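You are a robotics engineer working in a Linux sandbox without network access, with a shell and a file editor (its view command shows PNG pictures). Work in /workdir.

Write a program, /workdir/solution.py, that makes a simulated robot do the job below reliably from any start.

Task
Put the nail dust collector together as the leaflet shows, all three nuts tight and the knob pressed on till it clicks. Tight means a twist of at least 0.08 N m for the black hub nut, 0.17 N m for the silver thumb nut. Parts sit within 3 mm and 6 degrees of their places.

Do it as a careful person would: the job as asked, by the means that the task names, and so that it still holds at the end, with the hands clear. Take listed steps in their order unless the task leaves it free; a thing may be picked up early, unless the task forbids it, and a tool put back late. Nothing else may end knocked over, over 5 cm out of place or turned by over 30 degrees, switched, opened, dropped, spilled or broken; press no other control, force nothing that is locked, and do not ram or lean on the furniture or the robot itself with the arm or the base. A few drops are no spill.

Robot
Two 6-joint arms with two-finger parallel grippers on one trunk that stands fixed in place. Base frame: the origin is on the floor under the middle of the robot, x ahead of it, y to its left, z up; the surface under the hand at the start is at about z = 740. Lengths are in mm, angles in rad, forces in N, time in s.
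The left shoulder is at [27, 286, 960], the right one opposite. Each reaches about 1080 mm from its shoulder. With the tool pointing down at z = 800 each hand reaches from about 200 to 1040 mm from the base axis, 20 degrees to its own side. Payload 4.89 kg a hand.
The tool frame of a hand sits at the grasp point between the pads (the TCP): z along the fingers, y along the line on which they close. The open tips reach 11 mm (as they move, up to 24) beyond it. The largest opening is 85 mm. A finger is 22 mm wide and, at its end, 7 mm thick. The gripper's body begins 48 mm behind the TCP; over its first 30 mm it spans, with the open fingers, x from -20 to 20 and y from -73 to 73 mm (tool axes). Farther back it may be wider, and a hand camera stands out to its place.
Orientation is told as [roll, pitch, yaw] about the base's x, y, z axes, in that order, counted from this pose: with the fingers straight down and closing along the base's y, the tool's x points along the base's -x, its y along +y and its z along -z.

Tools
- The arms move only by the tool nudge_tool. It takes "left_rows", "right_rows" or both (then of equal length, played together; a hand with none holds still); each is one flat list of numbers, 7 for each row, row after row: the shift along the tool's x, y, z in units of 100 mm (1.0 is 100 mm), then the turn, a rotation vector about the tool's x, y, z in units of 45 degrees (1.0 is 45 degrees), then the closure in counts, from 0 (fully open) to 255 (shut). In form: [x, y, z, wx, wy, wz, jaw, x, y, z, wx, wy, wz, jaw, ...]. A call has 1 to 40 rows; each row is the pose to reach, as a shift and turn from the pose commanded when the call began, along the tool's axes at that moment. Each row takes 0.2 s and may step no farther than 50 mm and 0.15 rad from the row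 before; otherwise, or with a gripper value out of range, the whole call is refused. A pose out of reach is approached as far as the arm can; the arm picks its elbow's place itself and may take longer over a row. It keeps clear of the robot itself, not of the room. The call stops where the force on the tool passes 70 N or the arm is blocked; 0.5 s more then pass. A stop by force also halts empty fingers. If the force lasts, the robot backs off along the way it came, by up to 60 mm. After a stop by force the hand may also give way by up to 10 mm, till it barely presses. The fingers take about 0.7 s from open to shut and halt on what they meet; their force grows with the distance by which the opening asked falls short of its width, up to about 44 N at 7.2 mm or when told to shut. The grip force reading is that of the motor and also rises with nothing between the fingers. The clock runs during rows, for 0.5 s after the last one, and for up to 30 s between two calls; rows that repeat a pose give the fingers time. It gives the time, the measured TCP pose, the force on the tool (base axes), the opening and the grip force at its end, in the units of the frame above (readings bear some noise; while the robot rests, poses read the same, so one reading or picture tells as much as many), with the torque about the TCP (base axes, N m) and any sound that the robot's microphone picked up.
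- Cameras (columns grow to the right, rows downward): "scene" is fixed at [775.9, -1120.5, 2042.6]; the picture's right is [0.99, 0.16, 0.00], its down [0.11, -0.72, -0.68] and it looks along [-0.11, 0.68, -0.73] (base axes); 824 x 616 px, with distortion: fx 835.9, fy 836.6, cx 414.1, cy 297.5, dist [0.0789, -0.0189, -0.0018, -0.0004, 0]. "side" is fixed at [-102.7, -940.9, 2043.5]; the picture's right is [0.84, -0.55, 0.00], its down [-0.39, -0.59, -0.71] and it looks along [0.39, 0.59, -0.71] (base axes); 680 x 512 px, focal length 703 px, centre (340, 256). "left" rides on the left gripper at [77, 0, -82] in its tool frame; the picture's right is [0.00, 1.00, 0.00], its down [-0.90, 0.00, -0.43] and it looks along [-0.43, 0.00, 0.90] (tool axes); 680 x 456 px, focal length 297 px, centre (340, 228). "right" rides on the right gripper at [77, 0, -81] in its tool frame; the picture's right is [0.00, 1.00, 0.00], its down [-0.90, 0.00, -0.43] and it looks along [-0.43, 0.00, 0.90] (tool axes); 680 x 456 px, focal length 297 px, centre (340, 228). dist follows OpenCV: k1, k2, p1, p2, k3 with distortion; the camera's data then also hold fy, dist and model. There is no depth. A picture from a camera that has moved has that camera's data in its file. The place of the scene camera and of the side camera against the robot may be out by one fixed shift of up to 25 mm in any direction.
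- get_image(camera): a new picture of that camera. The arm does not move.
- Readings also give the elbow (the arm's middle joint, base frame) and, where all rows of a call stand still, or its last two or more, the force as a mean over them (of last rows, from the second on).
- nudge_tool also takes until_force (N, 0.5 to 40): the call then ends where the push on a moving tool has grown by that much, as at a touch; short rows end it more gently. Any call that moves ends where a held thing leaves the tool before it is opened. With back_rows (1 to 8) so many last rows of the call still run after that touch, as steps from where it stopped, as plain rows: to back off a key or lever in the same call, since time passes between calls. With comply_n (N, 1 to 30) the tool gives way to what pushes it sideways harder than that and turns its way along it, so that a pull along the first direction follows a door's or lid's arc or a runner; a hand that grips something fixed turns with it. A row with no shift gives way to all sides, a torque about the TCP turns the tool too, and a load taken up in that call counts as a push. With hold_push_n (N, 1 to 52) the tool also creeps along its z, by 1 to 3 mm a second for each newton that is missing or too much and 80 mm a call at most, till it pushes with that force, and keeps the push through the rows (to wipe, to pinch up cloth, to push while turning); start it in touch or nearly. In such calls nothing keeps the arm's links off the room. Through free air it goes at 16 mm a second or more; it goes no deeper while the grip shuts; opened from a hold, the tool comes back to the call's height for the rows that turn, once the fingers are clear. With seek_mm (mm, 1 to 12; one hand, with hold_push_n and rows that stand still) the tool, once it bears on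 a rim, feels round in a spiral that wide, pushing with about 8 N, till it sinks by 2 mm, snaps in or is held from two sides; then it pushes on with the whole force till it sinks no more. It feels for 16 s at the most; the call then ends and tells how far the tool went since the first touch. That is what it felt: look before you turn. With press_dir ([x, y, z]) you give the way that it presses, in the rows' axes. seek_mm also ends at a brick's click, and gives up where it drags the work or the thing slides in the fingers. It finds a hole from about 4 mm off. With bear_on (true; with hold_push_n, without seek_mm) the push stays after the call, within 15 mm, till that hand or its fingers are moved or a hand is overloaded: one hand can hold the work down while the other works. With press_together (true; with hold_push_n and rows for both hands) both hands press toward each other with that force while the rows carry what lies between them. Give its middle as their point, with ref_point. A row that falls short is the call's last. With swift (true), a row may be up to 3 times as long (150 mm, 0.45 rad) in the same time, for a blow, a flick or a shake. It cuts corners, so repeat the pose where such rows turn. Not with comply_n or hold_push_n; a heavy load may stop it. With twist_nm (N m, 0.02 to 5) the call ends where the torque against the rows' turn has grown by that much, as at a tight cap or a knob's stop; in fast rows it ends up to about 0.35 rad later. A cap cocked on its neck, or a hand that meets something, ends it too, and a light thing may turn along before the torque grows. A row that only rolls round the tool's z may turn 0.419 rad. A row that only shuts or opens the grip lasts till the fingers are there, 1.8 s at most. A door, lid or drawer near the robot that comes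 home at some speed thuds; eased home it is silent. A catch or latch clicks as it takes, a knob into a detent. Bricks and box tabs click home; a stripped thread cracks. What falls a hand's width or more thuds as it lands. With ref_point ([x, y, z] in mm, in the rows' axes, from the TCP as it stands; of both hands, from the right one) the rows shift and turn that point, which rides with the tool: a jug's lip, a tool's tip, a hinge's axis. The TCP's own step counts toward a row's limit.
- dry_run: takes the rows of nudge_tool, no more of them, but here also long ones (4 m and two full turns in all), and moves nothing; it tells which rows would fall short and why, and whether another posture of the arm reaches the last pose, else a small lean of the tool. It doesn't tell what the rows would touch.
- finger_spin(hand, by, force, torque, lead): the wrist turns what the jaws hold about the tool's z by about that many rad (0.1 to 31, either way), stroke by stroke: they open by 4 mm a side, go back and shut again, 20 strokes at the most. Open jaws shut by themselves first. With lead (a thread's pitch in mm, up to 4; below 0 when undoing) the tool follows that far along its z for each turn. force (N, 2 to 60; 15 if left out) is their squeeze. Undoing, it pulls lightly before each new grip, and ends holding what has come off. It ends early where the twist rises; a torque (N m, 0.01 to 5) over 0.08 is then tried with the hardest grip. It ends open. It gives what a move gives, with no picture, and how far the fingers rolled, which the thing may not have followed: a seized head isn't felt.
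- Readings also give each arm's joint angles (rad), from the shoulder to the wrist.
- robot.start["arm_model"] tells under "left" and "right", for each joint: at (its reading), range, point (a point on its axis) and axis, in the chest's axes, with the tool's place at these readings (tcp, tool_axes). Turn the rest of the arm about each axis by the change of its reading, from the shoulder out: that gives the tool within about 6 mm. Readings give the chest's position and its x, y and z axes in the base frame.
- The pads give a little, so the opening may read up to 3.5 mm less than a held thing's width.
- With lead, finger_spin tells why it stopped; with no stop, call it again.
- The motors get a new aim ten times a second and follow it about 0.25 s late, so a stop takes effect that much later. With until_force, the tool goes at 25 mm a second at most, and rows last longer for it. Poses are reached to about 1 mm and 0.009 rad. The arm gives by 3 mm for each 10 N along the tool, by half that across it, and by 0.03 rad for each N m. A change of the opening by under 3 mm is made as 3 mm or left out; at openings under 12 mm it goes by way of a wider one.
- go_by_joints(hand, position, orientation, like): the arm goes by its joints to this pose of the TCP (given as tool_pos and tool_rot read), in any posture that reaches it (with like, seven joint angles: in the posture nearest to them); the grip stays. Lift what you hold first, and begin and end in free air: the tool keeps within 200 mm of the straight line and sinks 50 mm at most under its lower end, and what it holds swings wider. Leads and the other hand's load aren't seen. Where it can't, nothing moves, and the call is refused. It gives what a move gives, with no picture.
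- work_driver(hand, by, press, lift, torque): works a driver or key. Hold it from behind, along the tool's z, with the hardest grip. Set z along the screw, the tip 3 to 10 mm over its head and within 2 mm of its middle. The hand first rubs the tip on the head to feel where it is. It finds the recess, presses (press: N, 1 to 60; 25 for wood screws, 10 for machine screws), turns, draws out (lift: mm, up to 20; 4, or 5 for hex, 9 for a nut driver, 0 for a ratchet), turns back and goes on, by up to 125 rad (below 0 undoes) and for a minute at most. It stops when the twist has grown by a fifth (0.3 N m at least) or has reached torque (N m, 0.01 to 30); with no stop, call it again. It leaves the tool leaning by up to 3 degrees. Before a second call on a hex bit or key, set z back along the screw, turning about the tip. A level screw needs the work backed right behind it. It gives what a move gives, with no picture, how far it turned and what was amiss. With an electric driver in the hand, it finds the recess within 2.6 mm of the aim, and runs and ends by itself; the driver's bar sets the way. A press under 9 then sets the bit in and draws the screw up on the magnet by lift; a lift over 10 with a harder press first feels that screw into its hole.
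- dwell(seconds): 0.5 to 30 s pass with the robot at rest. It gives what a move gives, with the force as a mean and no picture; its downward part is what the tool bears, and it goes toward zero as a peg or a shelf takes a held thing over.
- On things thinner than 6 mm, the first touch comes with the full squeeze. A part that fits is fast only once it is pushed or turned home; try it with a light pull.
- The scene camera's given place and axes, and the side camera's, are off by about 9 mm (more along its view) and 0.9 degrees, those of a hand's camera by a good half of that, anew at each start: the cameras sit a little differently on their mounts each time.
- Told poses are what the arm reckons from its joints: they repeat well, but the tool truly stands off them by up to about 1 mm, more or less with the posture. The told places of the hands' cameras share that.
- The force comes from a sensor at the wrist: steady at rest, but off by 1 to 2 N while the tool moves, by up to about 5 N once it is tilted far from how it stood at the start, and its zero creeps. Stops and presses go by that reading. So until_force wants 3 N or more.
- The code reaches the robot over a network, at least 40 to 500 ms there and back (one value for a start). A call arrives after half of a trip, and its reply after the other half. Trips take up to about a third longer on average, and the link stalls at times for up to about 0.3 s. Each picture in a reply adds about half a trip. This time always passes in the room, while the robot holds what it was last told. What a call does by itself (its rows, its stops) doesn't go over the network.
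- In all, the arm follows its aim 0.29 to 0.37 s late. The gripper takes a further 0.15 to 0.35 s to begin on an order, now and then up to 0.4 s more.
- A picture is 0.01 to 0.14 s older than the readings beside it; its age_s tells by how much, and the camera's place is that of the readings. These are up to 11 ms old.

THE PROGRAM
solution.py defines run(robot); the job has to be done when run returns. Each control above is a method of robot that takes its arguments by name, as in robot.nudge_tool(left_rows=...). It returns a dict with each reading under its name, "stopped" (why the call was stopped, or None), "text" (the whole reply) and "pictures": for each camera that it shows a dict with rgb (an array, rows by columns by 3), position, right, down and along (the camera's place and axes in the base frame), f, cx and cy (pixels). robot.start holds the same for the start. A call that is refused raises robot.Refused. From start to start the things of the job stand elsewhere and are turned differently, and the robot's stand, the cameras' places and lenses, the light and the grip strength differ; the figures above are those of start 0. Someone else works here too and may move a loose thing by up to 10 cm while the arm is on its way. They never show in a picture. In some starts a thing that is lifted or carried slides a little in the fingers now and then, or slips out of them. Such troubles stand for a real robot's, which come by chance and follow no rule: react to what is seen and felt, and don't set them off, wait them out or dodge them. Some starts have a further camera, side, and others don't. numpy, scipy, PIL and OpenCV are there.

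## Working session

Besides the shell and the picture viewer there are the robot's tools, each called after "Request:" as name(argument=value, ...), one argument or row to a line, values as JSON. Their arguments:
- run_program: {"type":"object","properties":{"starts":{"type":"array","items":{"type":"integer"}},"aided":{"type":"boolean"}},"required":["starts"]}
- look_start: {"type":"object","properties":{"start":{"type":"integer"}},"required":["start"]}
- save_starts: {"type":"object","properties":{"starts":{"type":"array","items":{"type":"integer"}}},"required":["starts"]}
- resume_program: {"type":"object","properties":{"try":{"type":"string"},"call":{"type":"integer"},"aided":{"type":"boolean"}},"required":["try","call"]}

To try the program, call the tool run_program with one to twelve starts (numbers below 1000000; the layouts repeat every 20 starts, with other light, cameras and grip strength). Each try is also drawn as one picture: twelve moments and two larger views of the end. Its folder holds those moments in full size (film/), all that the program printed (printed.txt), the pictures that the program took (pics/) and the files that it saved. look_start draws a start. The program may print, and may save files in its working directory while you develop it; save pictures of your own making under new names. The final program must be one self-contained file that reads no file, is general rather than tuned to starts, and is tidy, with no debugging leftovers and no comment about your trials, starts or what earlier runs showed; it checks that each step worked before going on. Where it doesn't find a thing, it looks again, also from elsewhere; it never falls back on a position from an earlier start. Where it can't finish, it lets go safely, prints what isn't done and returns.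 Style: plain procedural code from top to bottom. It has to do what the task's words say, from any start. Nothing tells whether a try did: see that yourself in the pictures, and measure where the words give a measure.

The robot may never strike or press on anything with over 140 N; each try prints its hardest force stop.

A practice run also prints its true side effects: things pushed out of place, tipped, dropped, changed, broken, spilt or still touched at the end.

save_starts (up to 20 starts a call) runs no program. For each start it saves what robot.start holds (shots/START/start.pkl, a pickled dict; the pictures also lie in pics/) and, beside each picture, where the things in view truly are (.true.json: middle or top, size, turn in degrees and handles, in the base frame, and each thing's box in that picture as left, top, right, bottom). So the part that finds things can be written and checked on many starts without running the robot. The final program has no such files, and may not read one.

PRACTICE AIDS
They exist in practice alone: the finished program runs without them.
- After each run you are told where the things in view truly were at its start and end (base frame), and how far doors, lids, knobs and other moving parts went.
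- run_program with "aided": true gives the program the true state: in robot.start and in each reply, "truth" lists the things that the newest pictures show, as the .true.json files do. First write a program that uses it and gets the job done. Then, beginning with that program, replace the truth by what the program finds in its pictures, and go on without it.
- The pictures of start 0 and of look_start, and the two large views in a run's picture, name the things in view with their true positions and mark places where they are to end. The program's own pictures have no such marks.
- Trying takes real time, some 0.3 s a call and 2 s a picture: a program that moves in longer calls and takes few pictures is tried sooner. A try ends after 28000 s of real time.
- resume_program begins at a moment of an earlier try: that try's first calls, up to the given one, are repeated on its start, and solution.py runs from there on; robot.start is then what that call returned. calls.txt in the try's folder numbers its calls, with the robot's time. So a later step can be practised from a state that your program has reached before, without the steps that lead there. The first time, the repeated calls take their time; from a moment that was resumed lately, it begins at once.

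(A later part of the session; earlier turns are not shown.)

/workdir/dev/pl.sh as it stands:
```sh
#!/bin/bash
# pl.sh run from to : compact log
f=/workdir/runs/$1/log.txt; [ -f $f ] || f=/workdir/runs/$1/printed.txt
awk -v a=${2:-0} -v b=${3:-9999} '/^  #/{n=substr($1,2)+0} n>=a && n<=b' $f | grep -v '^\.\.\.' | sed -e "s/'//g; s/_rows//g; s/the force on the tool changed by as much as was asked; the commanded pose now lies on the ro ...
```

```bash
cd /workdir && bash dev/pl.sh 008_start40 20 110 250
```

```text
 #20 look right
 #21 t44.4 r 9r p[659.3 38.5 880.5] y-12 e[-0.4 -0.4 0.5] F[-0.5,1.0,0.0] Mz0.02 g85.2/0.0
 #22 look right
 #23 t47.6 r 10r p[646.6 39.5 890.] y-75 e[-0.1 -0.4 0.] F[-0.1,0.5,-0.7] Mz0.0 g85.2/0.0
 #24 look right
calibrated right [672.58 44.82 740.05] yaw -84.1 tilt 0.0 0.94
STEP motor 24
guess [525.73 -128.15 745.15] yaw 26.8 tilt 0.0 1.00
 #25 t51.8 r 11r p[481.2 -127.5 900.7] y-0 e[0. 0.7 0.1] F[0.4,1.1,-0.5] Mz0.0 g85.2/0.2
 #26 look right
sighting [527.1 -128.55 746.7] yaw 26.8 tilt 0.0 0.94
sighting [608.23 -25.35 744.66] yaw 5.9 tilt 0.0 0.21
 #27 t55.0 r 9r p[526.9 -128.7 856.7] y-57 e[-0.2 -0.1 0.1] F[0.1,0.2,0.4] Mz0.01 g85.2/0.1
 #28 look right
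 #29 t59.4 r 16r p[526.8 -128.6 856.7] y57 e[-0.3 -0. 0.1] F[-0.1,1.1,0.7] Mz0.0 g85.2/0.1
 #30 look right
three views [521.15 -129.49 755.83] yaw 26.9 tilt 3.3 0.33
 #31 t62.4 r 4r p[505.4 -171.1 863.1] y69 e[0.3 0.3 0.5] F[-0.3,1.9,-0.2] Mz-0.02 g85.2/0.1
 #32 look right
 #33 t67.4 r 19r p[504.9 -87.3 862.2] y-69 e[-0.2 -0. -0.4] F[-0.7,0.4,-0.1] Mz0.0 g85.2/0.1
 #34 look right
five views [523.03 -132.63 750.6] yaw 43.2 tilt 44.6 0.34
guess [758.66 -69.13 744.07] yaw 6.7 tilt 0.0 0.31
 #35 t72.6 r 12r p[714.4 -69.2 900.4] y-0 e[0.3 -0. -0.2] F[-0.1,0.5,0.2] Mz0.01 g85.2/0.0
 #36 look right
sighting [754.78 -17.05 743.67] yaw 5.3 tilt 0.0 0.22
sighting [628.36 -29.83 744.6] yaw 5.8 tilt 0.0 0.13
 #37 t75.8 r 9r p[755.1 -17.2 856.5] y-57 e[0.4 -0.1 -0.1] F[0.1,0.3,-0.1] Mz0.0 g85.2/0.1
 #38 look right
 #39 t80.2 r 16r p[755. -17.1 856.5] y57 e[0.3 -0. -0.1] F[-0.1,0.6,0.3] Mz0.0 g85.2/0.1
 #40 look right
three views [759.58 -15.52 751.2] yaw 7.2 tilt 71.0 0.29
 #41 t83.2 r 4r p[733.8 -66.8 863.1] y69 e[0.3 -0.1 0.5] F[-0.1,0.9,-0.2] Mz0.0 g85.2/0.0
 #42 look right
 #43 t88.3 r 19r p[733.1 33.4 862.4] y-69 e[-0.4 -0.1 -0.2] F[0.0,0.2,-0.3] Mz0.0 g85.2/0.0
 #44 look right
five views [756.01 -12.36 742.71] yaw 10.1 tilt 89.9 0.30
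guess [852.53 362.3 744.37] yaw 2.3 tilt 0.0 0.30
guess [739.61 161.03 743.1] yaw 5.5 tilt 0.0 0.29
guess [575.32 74.03 745.07] yaw 6.4 tilt 0.0 0.25
guess [569.71 126.43 744.24] yaw 5.4 tilt 0.0 0.25
guess [578.58 -28.13 744.15] yaw 5.3 tilt 0.0 0.21
guess [921.56 369.08 745.26] yaw 7.7 tilt 0.0 0.18
 #45 t94.1 r 15r p[599.9 -150.1 1000.5] y0 e[-0.1 -0.1 -0.1] F[0.1,0.6,0.2] Mz0.0 g85.2/0.0
 #46 look right
guess [534.62 -157.7 745.49] yaw 27.3 tilt 0.0 1.00
 #47 t96.5 r 5r p[490.2 -157.4 901.2] y-0 e[0.1 0.3 0.6] F[0.1,0.4,0.3] Mz0.01 g85.2/0.0
 #48 look right
sighting [535.96 -157.99 746.64] yaw 27.4 tilt 0.0 0.98
 #49 t99.7 r 9r p[535.5 -157.9 856.5] y-58 e[-0.4 0.1 -0.1] F[-0.9,1.3,0.6] Mz0.01 g85.2/0.0
 #50 look right
 #51 t104.2 r 16r p[536.1 -157.5 856.8] y57 e[0.2 0.5 0.2] F[0.1,0.7,0.4] Mz0.01 g85.2/0.0
 #52 look right
three views [535.45 -157.95 747.64] yaw 27.4 tilt 0.4 0.97
level [535.38 -158.05 747.74] yaw 27.3 tilt 0.0 0.97
grip: blocked 0 (min 0) chose 0 in-hand pitch 0.00 [535.38 -158.05 775.47] yaw 27.3 tilt 180.0 0.48
 #53 t107.5 r 5r p[535.7 -158.3 868.1] y27 e[0.4 -0.2 -0.5] F[0.2,0.8,0.5] Mz-0.02 g52.5/0.1
 #54 t108.5 r 1r p[536. -158.4 860.7] y27 e[0.7 -0.3 0.1] F[-0.4,0.8,-0.3] Mz0.02 g52.5/0.1
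 #55 t113.0 r 18r until_force=6 p[535.5 -157.8 775.6] y27 e[0.2 0.3 0.1] F[0.4,0.9,-0.2] Mz0.01 g52.5/0.0
 #56 t115.4 r 1r p[535.4 -157.8 775.6] y27 e[0.1 0.3 0.1] F[0.1,0.7,-0.6] Mz0.02 g39.9/45.5
 #57 t116.7 r 2r p[535.2 -157.9 787.2] y27 e[-0.1 0.2 -0.3] F[0.2,1.2,-1.7] Mz-0.01 g39.9/45.9
 #58 t118.4 r 4r p[535.3 -157.9 871.8] y27 e[-0. 0.2 0.3] F[0.3,-0.1,-1.1] Mz-0.01 g39.9/46.1
 #59 t121.5 r 11r p[672.5 45. 873.7] y6 e[-0.3 0.2 0.1] F[-0.2,-0.2,-1.1] Mz0.01 g39.9/45.4
 #60 look right
held [0.29 0. 26.98] same [-0.02 0.02 26.75] 0.94 now [-3.78 0.04 30.82] [-0.63 -115.47 2.69] [675.94 45.61 842.79] yaw 5.5 tilt 6.6 0.97
SLID [-3.78 0.04 30.82] yaw 0.2 tilt 173.4 5.08
housing [672.02 44.78 740.1] yaw -84.1 tilt 0.0 0.99
 #61 t124.6 r 9r p[671.9 44.5 800.5] y6 e[0.1 -0.2 -0.2] F[-0.1,1.0,-0.6] Mz0.03 g39.9/46.1
 #62 look right
held [-3.78 0.04 30.82] same [-3.63 0.04 30.99] 0.92 now [-4.27 -0. 31.68] [2.03 -11.3 -4.21] [672.37 44.98 768.39] yaw 6.1 tilt 0.7 0.92
housing [672.35 45.01 740.7] yaw -84.1 tilt 0.0 0.97
 #63 t126.5 r 3r p[671.5 44.5 787.3] y6 e[-0.6 -0.4 -0.4] F[0.4,1.3,-1.3] Mz0.03 g39.9/45.9
 #64 t128.3 r 4r until_force=5 p[672.1 44.6 779.2] y6 e[-0. -0.3 3.5] F[0.6,0.5,1.1] Mz0.02 g39.9/46.0 stopped in row 4 : TOUCH
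try 0.0 0.0 left -0.5 of 5 F [0.2 -0.8 2.4] [0.17 -0. 7.52] yaw 90.1 tilt 0.2 0.00
 #65 t129.8 r 1r p[672.1 44.5 779.3] y6 e[-0. -0.4 0.1] F[0.2,0.5,0.7] Mz0.01 g49.2/0.0
 #66 t131.0 r 2r p[672. 44.4 799.5] y6 e[-0.1 -0.5 0.3] F[-0.1,0.7,0.0] Mz-0.01 g49.2/0.1
 #67 t132.5 r 3r p[672. 44.4 868.8] y6 e[-0.1 -0.5 0.2] F[0.2,0.5,0.4] Mz-0.03 g49.2/0.0
 #68 t135.0 r 8r p[672.4 44.8 856.8] y57 e[0.1 -0.2 0.2] F[0.4,0.6,0.1] Mz0.0 g85.2/0.0
 #69 look right
 #70 t139.4 r 16r p[672.3 44.9 856.5] y-57 e[-0. -0.1 -0.1] F[0.1,0.6,-0.1] Mz0.01 g85.2/0.1
 #71 look right
housing [672.33 44.9 740.34] yaw -84.1 tilt 0.0 0.93
confirm [0.05 -3.19 9.78] yaw 0.4 tilt 7.5 0.97
PRINT motor: the motor is not seen in its place
 #72 t140.9 r 1r p[672.3 44.9 856.6] y-57 e[-0. -0. 0.] F[0.3,0.2,0.2] Mz0.02 g85.2/0.1
 #73 t142.2 r 2r p[672.2 44.7 868.7] y-57 e[-0.1 -0.2 0.1] F[0.2,0.4,-0.6] Mz-0.01 g85.2/0.0
 #74 t143.3 r 1r p[672.1 44.7 868.5] y-57 e[-0.2 -0.2 -0.1] F[0.3,0.5,-0.5] Mz-0.01 g85.2/0.1
 #75 t147.6 r 17r p[449.1 -519.5 950.9] y0 e[-0.9 0.5 0.3] F[-0.6,0.3,0.0] Mz0.0 g85.2/0.3
 #76 t151.1 l 13r p[629.5 45.5 900.9] y0 e[1.6 0.5 0.3] F[-1.4,-0.3,-0.7] Mz0.01 g85.2/0.1
 #77 look left
sighting [580.46 -61.28 743.51] yaw 5.6 tilt 0.0 0.18
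sighting [573.47 110.15 746.98] yaw 6.0 tilt 0.0 0.25
sighting [772.93 -39.55 744.99] yaw 5.8 tilt 0.0 0.18
sighting [680.99 -48.7 746.86] yaw 6.0 tilt 0.0 0.14
sighting [578.32 -50.58 762.59] yaw 6.1 tilt 0.0 0.18
sighting [573.86 102.91 765.87] yaw 5.9 tilt 0.0 0.23
sighting [753.57 -40.15 762.52] yaw 6.5 tilt 0.0 0.22
sighting [707.63 -39.05 764.33] yaw 6.2 tilt 0.0 0.16
sighting [576.49 -41.62 778.64] yaw 6.1 tilt 0.0 0.18
sighting [568.35 99.45 779.09] yaw 5.9 tilt 0.0 0.29
sighting [734.58 -30.53 778.66] yaw 5.8 tilt 0.0 0.20
sighting [684.3 -35.35 780.22] yaw 6.3 tilt 0.0 0.21
sighting [574.2 -18.86 793.49] yaw 1.6 tilt 0.0 0.21
sighting [567.83 95.79 788.21] yaw 6.0 tilt 0.0 0.29
sighting [717.96 -26.61 793.29] yaw 6.1 tilt 0.0 0.25
sighting [777.96 4.75 794.77] yaw 83.9 tilt 0.0 0.16
sighting [572.06 -15.64 809.75] yaw 6.1 tilt 0.0 0.28
sighting [559.1 84.23 815.] yaw 5.8 tilt 0.0 0.25
sighting [698.81 -22.01 810.14] yaw 6.5 tilt 0.0 0.26
sighting [759.36 8.76 809.27] yaw 80.2 tilt 0.0 0.18
sighting [571.15 -14.88 826.61] yaw 6.0 tilt 0.0 0.33
sighting [558.26 88.79 821.04] yaw 6.0 tilt 0.0 0.24
sighting [786.76 5.57 827.04] yaw 87.3 tilt 0.0 0.16
sighting [679.29 -17.59 827.11] yaw 6.0 tilt 0.0 0.23
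sighting [672.28 44.29 750.83] yaw 6.4 tilt 0.0 0.63
sighting [668.46 44.15 756.84] yaw 6.5 tilt 0.0 0.55
sighting [654.94 41.84 775.57] yaw 6.0 tilt 0.0 0.35
sighting [639.13 43.6 794.63] yaw 6.2 tilt 0.0 0.31
sighting [635.65 45.76 810.22] yaw 6.3 tilt 0.0 0.17
sighting [671.03 69.28 826.33] yaw 19.9 tilt 0.0 0.09
 #78 t155.6 l 9r p[673.7 45.1 856.6] y-57 e[1.4 0.8 -0.] F[-1.2,0.0,-1.1] Mz0.02 g85.2/0.0
 #79 look left
 #80 t160.0 l 16r p[673.2 45. 856.8] y58 e[0.9 0.7 0.2] F[-1.1,-0.3,-0.9] Mz0.01 g85.2/0.1
 #81 look left
three views [669.76 43.93 751.86] yaw 6.3 tilt 8.3 0.96
 #82 t163.1 l 4r p[654.2 -1.6 863.1] y69 e[1.1 -0.1 0.5] F[-1.5,0.1,1.2] Mz-0.08 g85.2/0.0
 #83 look left
 #84 t168.1 l 19r p[652.5 89.4 862.6] y-69 e[-0.6 -0.2 -0.] F[-0.6,0.2,-1.1] Mz0.04 g85.2/0.1
 #85 look left
five views [669.75 43.96 751.94] yaw 6.3 tilt 8.3 0.92
grip: blocked 0 (min 0) chose 0 in-hand pitch 0.00 [673.58 44.47 778.51] yaw 6.3 tilt 171.7 0.11
 #86 t173.6 l 12r p[673.8 44.6 868.3] y7 e[0.2 0.2 -0.3] F[-0.8,-0.3,-0.4] Mz0.0 g52.5/0.0
 #87 t174.7 l 1r p[674. 44.6 860.4] y7 e[0.4 0.2 -0.2] F[-1.0,-0.6,-0.2] Mz0.01 g52.5/0.1
 #88 t179.0 l 17r until_force=6 p[674.3 44.6 778.3] y7 e[0.7 0.2 -0.2] F[-1.4,-0.4,-0.2] Mz0.01 g52.5/0.1
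 #89 t181.4 l 1r p[674.2 44.7 778.5] y7 e[0.6 0.3 -0.] F[-1.3,-0.1,-0.1] Mz0.02 g39.9/46.4
 #90 t182.7 l 2r p[674.2 44.7 790.6] y7 e[0.6 0.3 0.1] F[-0.9,0.1,-1.4] Mz0.0 g39.9/46.0
 #91 t184.3 l 4r p[674.2 44.7 871.7] y7 e[0.6 0.3 0.2] F[-1.2,-0.6,-1.1] Mz0.0 g39.9/46.3
 #92 t185.8 l 3r p[673.1 44.8 873.7] y6 e[0.1 -0.1 0.2] F[-1.1,-0.2,-1.9] Mz0.0 g39.9/45.9
 #93 look left
held [0.64 -0. 26.9] same [0.33 -0.13 26.69] 0.85 now [-2.81 0.13 30.] [-9.69 -99.79 6.82] [675.53 45.5 843.65] yaw 5.9 tilt 5.4 0.96
SLID [-2.81 0.13 30.] yaw 0.4 tilt 174.3 4.17
housing [672.87 44.42 741.31] yaw -83.9 tilt 0.0 0.98
 #94 t188.9 l 9r p[673.5 44.9 800.2] y7 e[0.4 0.3 0.4] F[-0.9,-1.3,-0.7] Mz0.02 g39.9/45.9
 #95 look left
held [-2.81 0.13 30.] same [-2.72 0.1 30.04] 0.92 now [-3.38 0.14 30.63] [-0.42 -14.53 -5.29] [673.78 44.74 769.47] yaw 6.5 tilt 0.7 0.93
housing [673.3 44.4 742.16] yaw -84.0 tilt 0.0 0.97
 #96 t190.8 l 3r p[673.5 44.8 786.4] y7 e[-0. 0.3 -0.4] F[-1.5,-0.2,-0.8] Mz0.03 g39.9/46.3
 #97 t192.6 l 4r until_force=5 p[673.6 44.9 779.4] y7 e[0.1 0.4 4.6] F[-0.3,-0.5,-0.5] Mz0.02 g39.9/46.5 stopped in row 4 : TOUCH
try 0.0 0.0 left 0.6 of 5 F [1.2 -0.3 0.3] [-0.38 0.08 8.63] yaw 90.1 tilt 0.0 0.00
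 #98 t193.9 l 1r p[673.6 45. 779.5] y7 e[0.1 0.5 0.1] F[-0.7,-0.3,-0.9] Mz0.03 g49.2/0.0
 #99 t195.2 l 2r p[673.6 45.1 799.4] y7 e[0.1 0.6 0.] F[-1.0,-0.3,-1.0] Mz0.0 g49.2/0.0
 #100 t196.7 l 3r p[673.5 44.9 868.1] y7 e[-0. 0.4 -0.5] F[-1.1,-0.8,-0.5] Mz0.0 g49.2/0.1
 #101 t199.2 l 8r p[673.2 44.5 856.5] y57 e[-0.1 0.1 -0.1] F[-0.4,-0.3,0.2] Mz0.02 g85.2/0.0
 #102 look left
 #103 t203.6 l 16r p[673.1 44.5 856.6] y-57 e[-0.2 0.1 -0.] F[-1.0,-0.6,0.0] Mz0.02 g85.2/0.1
 #104 look left
housing [673.16 44.45 741.34] yaw -84.0 tilt 0.0 0.92
confirm [-0.37 -2.44 10.18] yaw -0.0 tilt 6.8 0.92
PRINT motor: the motor is not seen in its place
 #105 t205.1 l 1r p[673.1 44.5 856.6] y-57 e[-0.2 0.1 -0.] F[-0.9,-0.6,0.0] Mz0.02 g85.2/0.0
 #106 t206.4 l 2r p[673.5 44.2 868.4] y-57 e[0.2 -0.2 -0.2] F[-1.0,-0.6,-0.4] Mz0.01 g85.2/0.0
 #107 t207.5 l 1r p[673.6 44.2 868.3] y-57 e[0.3 -0.2 -0.3] F[-1.1,-0.8,-0.4] Mz0.0 g85.2/0.1
 #108 t210.4 l 10r p[629.6 44.5 901.] y0 e[0.8 0.1 0.4] F[-1.0,-0.2,0.4] Mz0.01 g85.2/0.0
 #109 look left
sighting [580.26 -60.43 744.58] yaw 6.0 tilt 0.0 0.16
sighting [573.26 110.09 747.77] yaw 6.0 tilt 0.0 0.25
sighting [773.57 -44.51 744.97] yaw 6.3 tilt 0.0 0.16
sighting [681.4 -48.53 746.76] yaw 5.9 tilt 0.0 0.13
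sighting [578.2 -50.49 762.58] yaw 6.0 tilt 0.0 0.17
sighting [572.12 103.22 764.99] yaw 5.9 tilt 0.0 0.26
sighting [753.17 -34.72 762.29] yaw 6.2 tilt 0.0 0.22
sighting [706.15 -39.46 763.55] yaw 6.2 tilt 0.0 0.18
sighting [576.36 -41.6 778.64] yaw 6.0 tilt 0.0 0.17
sighting [568.28 99.53 778.99] yaw 5.9 tilt 0.0 0.27
sighting [723.04 -31.72 778.56] yaw 6.3 tilt 0.0 0.18
sighting [673.76 -36.45 780.45] yaw 5.8 tilt 0.0 0.17
sighting [573.98 -19.45 794.42] yaw 6.0 tilt 0.0 0.26
sighting [567.72 95.75 788.21] yaw 6.0 tilt 0.0 0.25
sighting [716.8 -26.51 794.06] yaw 6.0 tilt 0.0 0.24
sighting [776.92 4.88 795.07] yaw 85.4 tilt 0.0 0.20
sighting [571.91 -15.92 809.43] yaw 6.1 tilt 0.0 0.31
sighting [558.96 84.03 814.85] yaw 5.7 tilt 0.0 0.25
sighting [696.83 -21.87 811.54] yaw 6.4 tilt 0.0 0.26
sighting [759.05 8.46 809.47] yaw 80.2 tilt 0.0 0.17
sighting [570.95 -15.11 826.58] yaw 6.1 tilt 0.0 0.33
sighting [558.08 88.46 821.17] yaw 5.8 tilt 0.0 0.24
sighting [785.33 5.26 825.13] yaw 86.9 tilt 0.0 0.15
sighting [679.89 -18.09 826.3] yaw 5.9 tilt 0.0 0.21
sighting [673.06 44.92 749.71] yaw 5.7 tilt 0.0 0.63
sighting [669.03 44.75 756.08] yaw 6.6 tilt 0.0 0.55
sighting [653.71 41.86 777.01] yaw 5.8 tilt 0.0 0.42
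sighting [638.75 43.26 795.01] yaw 6.0 tilt 0.0 0.33
sighting [640.9 44.73 808.67] yaw 6.5 tilt 0.0 0.11
sighting [670.19 68.65 826.47] yaw 19.4 tilt 0.0 0.07
 #110 t214.9 l 9r p[673.1 44.8 856.5] y-57 e[-0. -0.1 -0.1] F[-1.4,-0.5,-0.1] Mz0.03 g85.2/0.1
```

View /workdir/runs/008_start40/film.png

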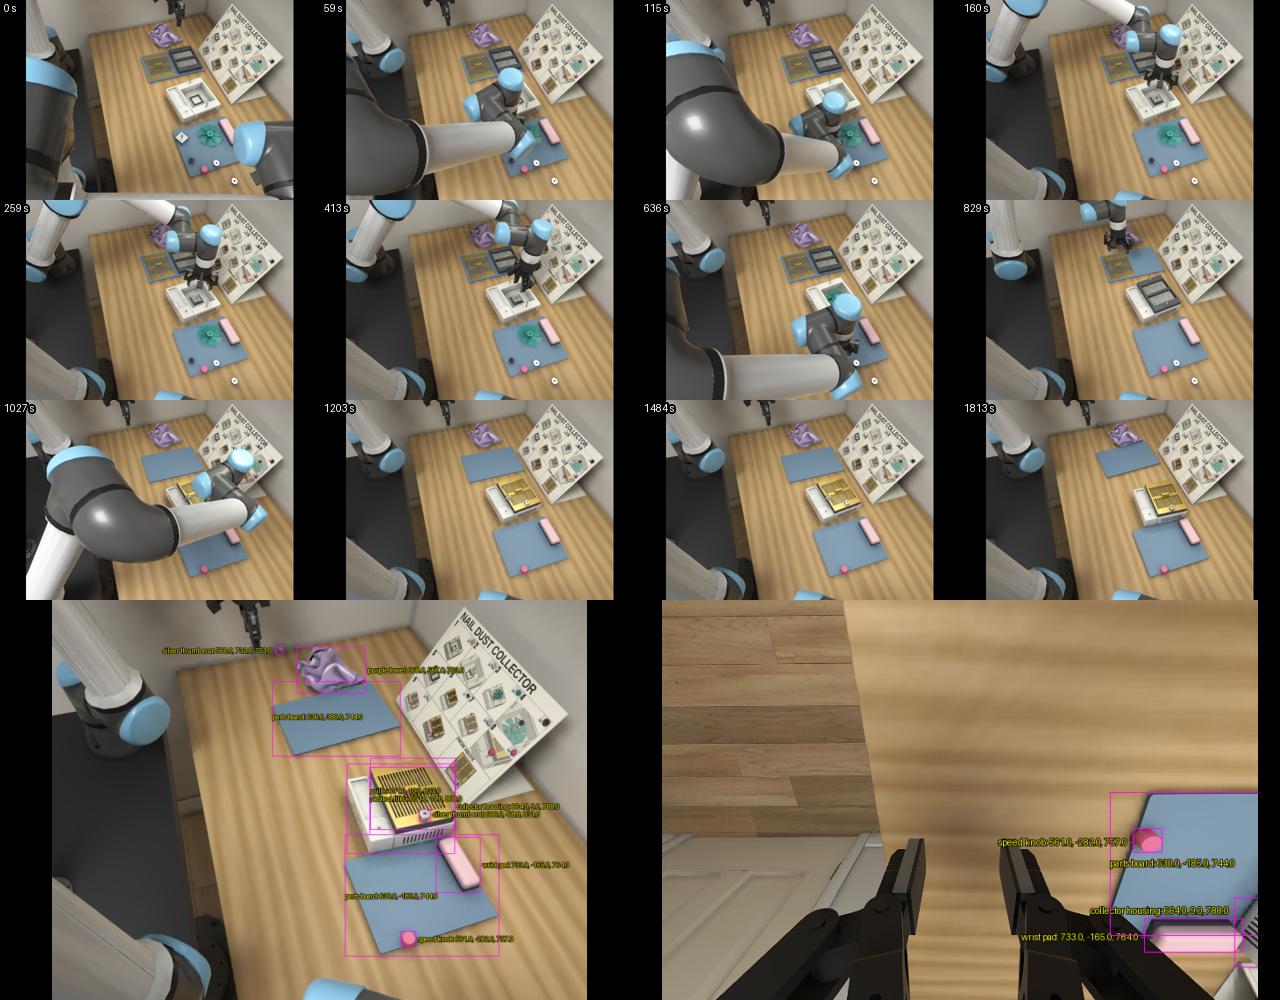

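```bash
cd /workdir && for r in 40 42 45 47; do echo == $r; grep -E '^(held|SLID|PRINT|STEP|confirm)' runs/008_start$r/log.txt | sed -e 's/  */ /g; s/\[ /[/g; s/ \]/]/g' | cut -c1-170; done
```

```text
== 40
STEP motor 24
held [0.29 0. 26.98] same [-0.02 0.02 26.75] 0.94 now [-3.78 0.04 30.82] [-0.63 -115.47 2.69] [675.94 45.61 842.79] yaw 5.5 tilt 6.6 0.97
SLID [-3.78 0.04 30.82] yaw 0.2 tilt 173.4 5.08
held [-3.78 0.04 30.82] same [-3.63 0.04 30.99] 0.92 now [-4.27 -0. 31.68] [2.03 -11.3 -4.21] [672.37 44.98 768.39] yaw 6.1 tilt 0.7 0.92
confirm [0.05 -3.19 9.78] yaw 0.4 tilt 7.5 0.97
PRINT motor: the motor is not seen in its place
held [0.64 -0. 26.9] same [0.33 -0.13 26.69] 0.85 now [-2.81 0.13 30.] [-9.69 -99.79 6.82] [675.53 45.5 843.65] yaw 5.9 tilt 5.4 0.96
SLID [-2.81 0.13 30.] yaw 0.4 tilt 174.3 4.17
held [-2.81 0.13 30.] same [-2.72 0.1 30.04] 0.92 now [-3.38 0.14 30.63] [-0.42 -14.53 -5.29] [673.78 44.74 769.47] yaw 6.5 tilt 0.7 0.93
confirm [-0.37 -2.44 10.18] yaw -0.0 tilt 6.8 0.92
PRINT motor: the motor is not seen in its place
held [-0.1 0. 26.83] same [-0.52 -0.04 26.58] 0.83 now [-1.48 -0.06 27.48] [1.71 -8.92 2.7] [674.43 44.54 845.85] yaw 6.0 tilt 0.2 0.97
SLID [-1.48 -0.06 27.48] yaw 0.2 tilt 179.5 1.47
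held [-1.48 -0.06 27.48] same [-1.47 -0.06 27.44] 0.92 now [-5.52 0.16 31.83] [-7.57 -135.15 -4.32] [677.06 44.58 765.44] yaw 6.3 tilt 7.9 0.97
SLID [-5.52 0.16 31.83] yaw -0.1 tilt 171.7 5.41
confirm [0.13 -4.01 10.72] yaw -0.1 tilt 7.0 0.94
PRINT motor: the motor is not seen in its place
held [-0.11 0. 26.89] same [-0.1 -0.11 26.81] 0.64 now [-3.84 0.1 30.14] [-6.74 -101.26 -3.39] [676.99 44.93 843.51] yaw 6.4 tilt 5.7 0.97
SLID [-3.84 0.1 30.14] yaw -0.2 tilt 174.2 4.47
held [-3.84 0.1 30.14] same [-3.68 0.08 30.2] 0.81 now [-4.57 0.13 30.96] [-1.07 -19.48 -2.45] [673.75 44.79 769.16] yaw 6.5 tilt 1.0 0.91
confirm [0.01 -2.98 10.47] yaw 0.2 tilt 7.1 0.96
PRINT motor: the motor is not seen in its place
held [-0.4 0. 27.29] same [-0.31 -0.11 27.37] 0.53 now [-4. 0.1 29.88] [-6.93 -110.28 -0.15] [675.91 45.08 844.08] yaw 6.4 tilt 6.1 0.98
SLID [-4. 0.1 29.88] yaw -0.0 tilt 173.7 3.86
held [-4. 0.1 29.88] same [-3.9 0.08 29.93] 0.93 now [-14.87 0.3 33.] [-4.45 -314.31 -3.28] [683.32 46.14 765.53] yaw 6.7 tilt 17.9 0.93
confirm [-0.36 -2.93 10.94] yaw 0.2 tilt 6.9 0.92
PRINT motor: the motor is not seen in its place
held [-0.35 -0. 26.88] same [-0.78 0.01 26.62] 0.99 now [-7.59 0.27 21.08] [-19.02 -384.94 -1.06] [679.91 45.66 853.] yaw 6.7 tilt 21.9 0.86
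held [-0.35 -0. 26.88] same [-0.72 0.01 26.51] 0.96 now [-1.36 -0.13 26.99] [7.18 -15.68 1.11] [673.21 44.65 769.28] yaw 6.4 tilt 0.8 0.96
confirm [0.02 -0.52 8.05] yaw 0.1 tilt 0.6 0.95
PRINT motor: fitted
STEP fan 232
held [0.17 0. 33.78] same [-0.08 0.06 33.61] 0.69 now [3.35 0.07 29.75] [-6.29 -3.16 -0.] [668.1 44.65 851.09] yaw -67.2 tilt 0.4 0.74
SLID [3.35 0.07 29.75] yaw 67.5 tilt 179.6 5.15
held [3.35 0.07 29.75] same [3.36 0.07 29.77] 0.75 now [2.63 0.26 30.65] [-9.42 -6.96 0.01] [671.75 44.5 804.69] yaw -67.2 tilt 0.5 0.73
PRINT fan: the fan would not go in
held [0.47 0. 33.68] same [0.33 0.06 33.61] 0.77 now [0.35 -0.15 33.89] [14.51 26.75 0.01] [670.94 44.27 846.09] yaw -89.6 tilt 1.7 0.99
held [0.47 0. 33.68] same [0.3 0.05 33.58] 0.88 now [-1.39 0.03 35.49] [0.34 -0.56 0.] [673.21 45.46 803.9] yaw -89.6 tilt 0.2 0.97
SLID [-1.39 0.03 35.49] yaw 90.0 tilt 180.0 2.59
confirm [-0.22 -1.03 21.22] yaw -0.0 tilt 1.0 0.72
PRINT fan: fitted
STEP hub nut 331
held [-0.14 0. 28.18] same [-0.3 0.04 28.1] 0.59 now [-0.36 0.05 28.67] [1.11 44. 0.04] [669.84 45.86 846.2] yaw 0.1 tilt 2.4 0.87
held [-0.14 0. 28.18] same [-0.33 -0.06 28.08] 0.54 now [-0.56 -0.2 29.01] [5.95 46.38 -0.02] [671.22 45.2 804.84] yaw 0.1 tilt 2.6 0.87
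confirm [-0.15 -0.29 38.71] yaw -0.0 tilt 0.7 0.82
PRINT hub nut: fitted
STEP filter 379
held [-0. 0. 35.16] same [0.13 -0.14 34.78] 0.36 now [-0.16 -0.09 33.33] [-1.03 2.29 -1.3] [673.23 43.85 849.03] yaw 96.1 tilt 0.3 0.82
SLID [-0.16 -0.09 33.33] yaw -90.1 tilt 179.9 1.84
confirm [0.09 -0.43 55.61] yaw -0.0 tilt 0.5 0.75
PRINT filter: fitted
STEP grille 407
held [0.31 0. 31.46] same [0.51 0.2 31.02] 0.43 now [0.62 0.36 29.63] [8.08 -8.86 -2.07] [672.56 44.16 847.97] yaw 96.0 tilt 0.7 0.87
SLID [0.62 0.36 29.63] yaw -90.1 tilt 179.3 1.91
confirm [-0.45 0.28 75.89] yaw -0.2 tilt 0.2 0.79
PRINT grille: fitted
STEP thumb nut 434
held [0.47 0. 29.08] same [0.11 0.02 28.89] 0.84 now [-2.09 0.05 31.53] [2.25 -0.33 0.] [681.31 -33.37 845.54] yaw 0.5 tilt 0.0 0.99
SLID [-2.09 0.05 31.53] yaw 0.0 tilt 179.9 3.55
PRINT thumb nut: the thumb nut is not on its thread
held [1.45 0. 28.27] same [1.17 0.01 28.12] 0.79 now [-1. -0.14 30.82] [7.05 -4.84 -0.] [679.64 -32.62 845.] yaw 0.7 tilt 0.5 1.00
SLID [-1. -0.14 30.82] yaw 0.0 tilt 179.5 3.51
PRINT thumb nut: the thumb nut is not on its thread
PRINT thumb nut: the fingers met something on their way to the thumb nut
held [0.69 0. 28.78] same [0.93 0.04 28.97] 0.22 now [2.45 0.05 27.96] [-10.24 235.06 1.23] [677.31 -32.62 847.52] yaw -89.1 tilt 13.3 0.95
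SLID [2.45 0.05 27.96] yaw 90.0 tilt 166.5 0.64
confirm [78.99 0.1 77.] yaw -0.0 tilt 0.6 0.81
PRINT thumb nut: fitted
STEP thumb nut 582
PRINT thumb nut: a pose is out of reach
PRINT thumb nut: the fingers met something on their way to the thumb nut
PRINT thumb nut: a pose is out of reach
PRINT thumb nut: a pose is out of reach
held [0. 0. 28.58] same [0.33 0.16 28.86] 0.46 now [-1.97 -0.83 32.38] [95.07 4.26 0.07] [666.59 120.23 845.71] yaw 0.2 tilt 6.6 0.80
SLID [-1.97 -0.83 32.38] yaw -0.0 tilt 174.5 4.33
PRINT thumb nut: the housing is not where it was
held [0.37 0. 28.65] same [0.62 0.12 28.83] 0.32 now [-0.65 -0.46 31.79] [74.32 20.42 -0.03] [688.56 112.09 845.45] yaw 0.3 tilt 5.2 0.81
SLID [-0.65 -0.46 31.79] yaw -0.0 tilt 175.6 3.37
PRINT thumb nut: the housing is not where it was
PRINT thumb nut: a pose is out of reach
held [-0.31 0. 28.01] same [-0.03 0.11 28.23] 0.34 now [0.31 -0.19 29.15] [55.2 34.84 0.13] [691.42 102.37 846.43] yaw -0.3 tilt 4.4 0.78
SLID [0.31 -0.19 29.15] yaw -0.0 tilt 176.3 1.23
PRINT thumb nut: the housing is not where it was
held [0.15 0. 28.38] same [0.42 0.12 28.61] 0.36 now [1.12 -0.05 28.98] [48.25 37.52 0.04] [694.32 95.84 848.16] yaw -0.0 tilt 4.2 0.69
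PRINT thumb nut: the housing is not where it was
PRINT Stopped: the thumb nut could not be fitted: the housing is not where it was. Not done: thumb nut, knob, pad
PRINT real 6876 cpu 102
== 42
STEP motor 24
held [0.19 0. 26.93] same [-0.36 -0.2 26.71] 0.83 now [-0.51 -0.3 26.12] [2.25 -10.41 11.25] [647.21 78.76 846.92] yaw -17.5 tilt 0.8 0.98
held [0.19 0. 26.93] same [-0.34 -0.18 26.54] 0.94 now [-4.34 -0.03 30.85] [-8.51 -169.45 -0.71] [650.79 77.51 765.12] yaw -16.7 tilt 10.0 0.93
confirm [-0.2 -0.37 8.09] yaw -0.0 tilt 0.3 0.96
PRINT motor: fitted
STEP fan 49
held [-0.31 0. 33.63] same [-0.57 -0.1 33.39] 0.37 now [-0.91 -0.25 33.41] [5.14 24.71 0.] [646.59 79.24 845.7] yaw 67.3 tilt 1.2 0.81
held [-0.31 0. 33.63] same [-0.46 -0.03 33.49] 0.29 now [-0.98 -0.1 33.15] [-3.08 13.06 -0.07] [646.67 79.47 805.16] yaw 67.3 tilt 0.5 0.89
confirm [0.25 -0.64 22.35] yaw 0.0 tilt 1.2 0.65
PRINT fan: fitted
STEP hub nut 74
held [0.57 0. 28.63] same [0.16 -0.06 28.35] 0.51 now [-0.21 -0.1 28.87] [-7.57 43.28 0.01] [647.06 79.69 845.69] yaw 0.2 tilt 2.3 0.94
held [0.57 0. 28.63] same [0.13 -0.17 28.3] 0.55 now [-0.2 -0.17 28.67] [-4.31 35.45 -0.] [647.05 79.73 804.39] yaw 0.2 tilt 1.9 0.83
confirm [0.16 -0.02 39.57] yaw -0.0 tilt 1.0 0.76
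PRINT hub nut: fitted
STEP filter 122
held [0.02 0. 34.62] same [0.03 0.06 33.88] 0.68 now [0.07 -0.02 33.7] [0.54 7.5 4.89] [645.77 78.9 845.66] yaw 163.0 tilt 0.4 0.81
confirm [-0.51 0.07 54.76] yaw -0.1 tilt 0.4 0.71
PRINT filter: fitted
STEP grille 150
held [-0.3 0. 31.92] same [-0.16 -0.3 31.49] 0.69 now [0.12 -0.15 30.27] [-5.63 10.22 0.13] [645.63 79.08 846.54] yaw 163.2 tilt 0.6 0.92
SLID [0.12 -0.15 30.27] yaw -90.0 tilt 179.3 1.69
PRINT grille: the housing is not where it was
PRINT grille: the fingers shut to 0.0 mm on the grille
held [0.73 0. 31.62] same [0.82 -0.12 30.72] 0.84 now [0.93 0.17 30.33] [0.77 5.44 2.99] [645.56 78.34 846.84] yaw 163.0 tilt 0.3 0.95
SLID [0.93 0.17 30.33] yaw -89.8 tilt 179.7 1.31
PRINT grille: the housing is not where it was
held [0.28 0. 31.82] same [0.42 -0.14 31.05] 0.77 now [0.61 -0.32 30.37] [-5.35 9.67 1.35] [645.76 77.65 846.72] yaw 163.1 tilt 0.6 0.93
SLID [0.61 -0.32 30.37] yaw -89.9 tilt 179.4 1.51
PRINT grille: the housing is not where it was
held [0.38 0. 31.62] same [0.4 -0.39 31.28] 0.70 now [0.64 -0.27 30.11] [-5.71 10.07 1.53] [646.1 78.56 846.21] yaw 163.0 tilt 0.4 0.93
SLID [0.64 -0.27 30.11] yaw -89.9 tilt 179.3 1.56
PRINT grille: the housing is not where it was
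held [0.31 0. 32.22] same [0.33 -0.28 31.86] 0.65 now [0.52 -0.2 30.62] [-6.19 8.12 -0.95] [646.07 78.54 847.19] yaw 163.1 tilt 0.6 0.92
SLID [0.52 -0.2 30.62] yaw -90.1 tilt 179.4 1.63
PRINT grille: the housing is not where it was
held [0.76 0. 31.92] same [0.58 -0.32 31.55] 0.70 now [0.74 0.23 30.54] [-1.82 6.56 0.38] [646.03 78.54 846.38] yaw 163.0 tilt 0.2 0.96
SLID [0.74 0.23 30.54] yaw -90.0 tilt 179.6 1.39
PRINT grille: the housing is not where it was
held [0.5 0. 31.92] same [0.85 0.02 31.03] 0.84 now [0.95 0.19 30.76] [-0.55 6.11 0.43] [645.84 77.81 846.07] yaw 163.5 tilt 0.1 0.89
PRINT grille: the housing is not where it was
held [0.42 0. 31.72] same [0.47 -0.21 31.37] 0.72 now [0.69 0.25 30.49] [-1.94 5.6 4.36] [646.26 78.09 846.5] yaw 162.9 tilt 0.2 0.91
PRINT grille: the housing is not where it was
PRINT Stopped: the grille could not be fitted: the housing is not where it was. Not done: grille, thumb nut, thumb nut, knob, pad
PRINT real 2224 cpu 45
== 45
STEP motor 24
held [0.18 0. 27.11] same [-0.04 -0.09 26.92] 0.61 now [0.66 -0.31 26.15] [4.7 -46.84 -1.02] [634.91 86.91 847.06] yaw -10.7 tilt 2.8 0.89
SLID [0.66 -0.31 26.15] yaw -0.1 tilt 177.3 1.28
PRINT motor: stopped in row 9 (right hand): the held thing left the tool; the commanded pose is now the measured one
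confirm [0.2 -0.23 7.84] yaw -0.1 tilt 0.4 0.86
PRINT motor: fitted
STEP fan 56
held [-0.36 0. 34.31] same [-0.3 0.04 34.4] 0.83 now [-0.25 -0.02 34.78] [5.26 22.58 -0.01] [636.12 86.26 844.9] yaw 67.4 tilt 1.3 0.82
held [-0.36 0. 34.31] same [-0.29 0.03 34.38] 0.74 now [-0.26 -0.07 34.62] [7.98 13.6 0.] [634.94 85.96 804.96] yaw 67.4 tilt 0.9 0.77
confirm [-0.12 -0.7 21.26] yaw 0.0 tilt 0.9 0.73
PRINT fan: fitted
STEP hub nut 82
PRINT hub nut: stopped in row 11 (right hand): the held thing left the tool; the commanded pose is now the measured one
held [0.22 0. 28.8] same [0.09 -0.02 28.77] 0.52 now [-3.45 0.07 33.52] [-1.02 9.29 -0.] [639.76 86.03 841.32] yaw -0.2 tilt 0.5 0.85
SLID [-3.45 0.07 33.52] yaw 0.0 tilt 179.5 6.02
held [-3.45 0.07 33.52] same [-3.41 0.05 33.54] 0.84 now [-3.12 0.02 33.33] [1.35 12.2 -0.03] [635.7 85.44 806.12] yaw -0.2 tilt 0.8 0.88
PRINT hub nut: the hub nut is not on its thread
PRINT hub nut: the fingers met something on their way to the hub nut
PRINT hub nut: the fingers met something on their way to the hub nut
PRINT hub nut: the fingers met something on their way to the hub nut
PRINT hub nut: the fingers met something on their way to the hub nut
PRINT hub nut: the fingers met something on their way to the hub nut
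PRINT hub nut: the fingers met something on their way to the hub nut
PRINT Stopped: the hub nut could not be fitted: the fingers met something on their way to the hub nut. Not done: hub nut, filter, grille, thumb nut, thumb nut, knob, pad
PRINT real 1810 cpu 33
== 47
STEP motor 24
held [0.17 0. 26.79] same [-0.01 0.02 26.68] 0.86 now [-0.62 -0.01 27.16] [1.42 -12.83 10.37] [766.14 172.54 845.62] yaw 2.8 tilt 0.8 0.95
held [0.17 0. 26.79] same [0.03 0.07 26.64] 0.85 now [-1.16 0.18 27.83] [-4.91 -19.82 6.93] [764.95 173.6 767.94] yaw 2.9 tilt 1.3 0.95
SLID [-1.16 0.18 27.83] yaw 0.4 tilt 178.8 1.59
confirm [-0.14 0.34 7.72] yaw 0.1 tilt 0.4 0.89
PRINT motor: fitted
STEP fan 54
held [-0.01 0. 33.89] same [-0.45 0.09 33.58] 0.67 now [0.42 0.21 32.83] [-2.82 39.66 0.07] [762.87 173.9 846.77] yaw 67.3 tilt 2.2 0.86
held [-0.01 0. 33.89] same [-0.44 0.11 33.57] 0.70 now [0.4 0.15 32.8] [-0.13 37.43 0.] [763.19 173.68 805.8] yaw 67.3 tilt 2.0 0.90
confirm [-0.19 0.78 22.19] yaw 0.0 tilt 1.4 0.71
PRINT fan: fitted
STEP hub nut 79
held [-0.27 0. 28.69] same [-0.59 0.09 28.47] 0.50 now [-0.98 0.17 29.02] [4.43 40.7 -0.02] [764.46 173.67 846.26] yaw -0.1 tilt 2.4 0.81
held [-0.27 0. 28.69] same [-0.68 0.08 28.42] 0.51 now [-1.04 0.3 28.95] [-8.79 35.36 -0.01] [764.99 173.72 804.01] yaw -0.2 tilt 2.1 0.84
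confirm [0.01 -0.09 38.77] yaw 0.0 tilt 1.2 0.68
PRINT hub nut: fitted
STEP filter 132
held [-1.52 0. 34.69] same [-1.42 0.14 34.08] 0.62 now [-1.49 0.12 33.67] [-3.83 4.61 8.86] [766.64 173.46 846.89] yaw 94.2 tilt 0.3 0.79
confirm [0.12 0.3 54.62] yaw -0.1 tilt 0.5 0.69
PRINT filter: fitted
STEP grille 169
held [-1.1 0. 31.79] same [-0.95 -0.12 31.49] 0.54 now [-0.49 0.18 30.43] [0.29 -1.44 10.2] [767.54 176.14 846.75] yaw 94.2 tilt 0.2 0.91
SLID [-0.49 0.18 30.43] yaw -89.4 tilt 180.0 1.51
PRINT grille: the housing is not where it was
PRINT grille: stopped in row 4 (left hand): the held thing left the tool; the commanded pose is now the measured one
held [-0.12 0. 31.79] same [-0.18 -0.13 31.37] 0.53 now [0.29 0.07 30.42] [-1.64 1.56 8.47] [763.35 171.77 847.13] yaw 93.1 tilt 0.3 0.91
SLID [0.29 0.07 30.42] yaw -89.5 tilt 179.9 1.42
PRINT grille: the housing is not where it was
PRINT Stopped: stopped in row 8 (left hand): the held thing left the tool; the commanded pose is now the measured one. Not done: grille, thumb nut, thumb nut, knob, pad
PRINT real 1869 cpu 19
```

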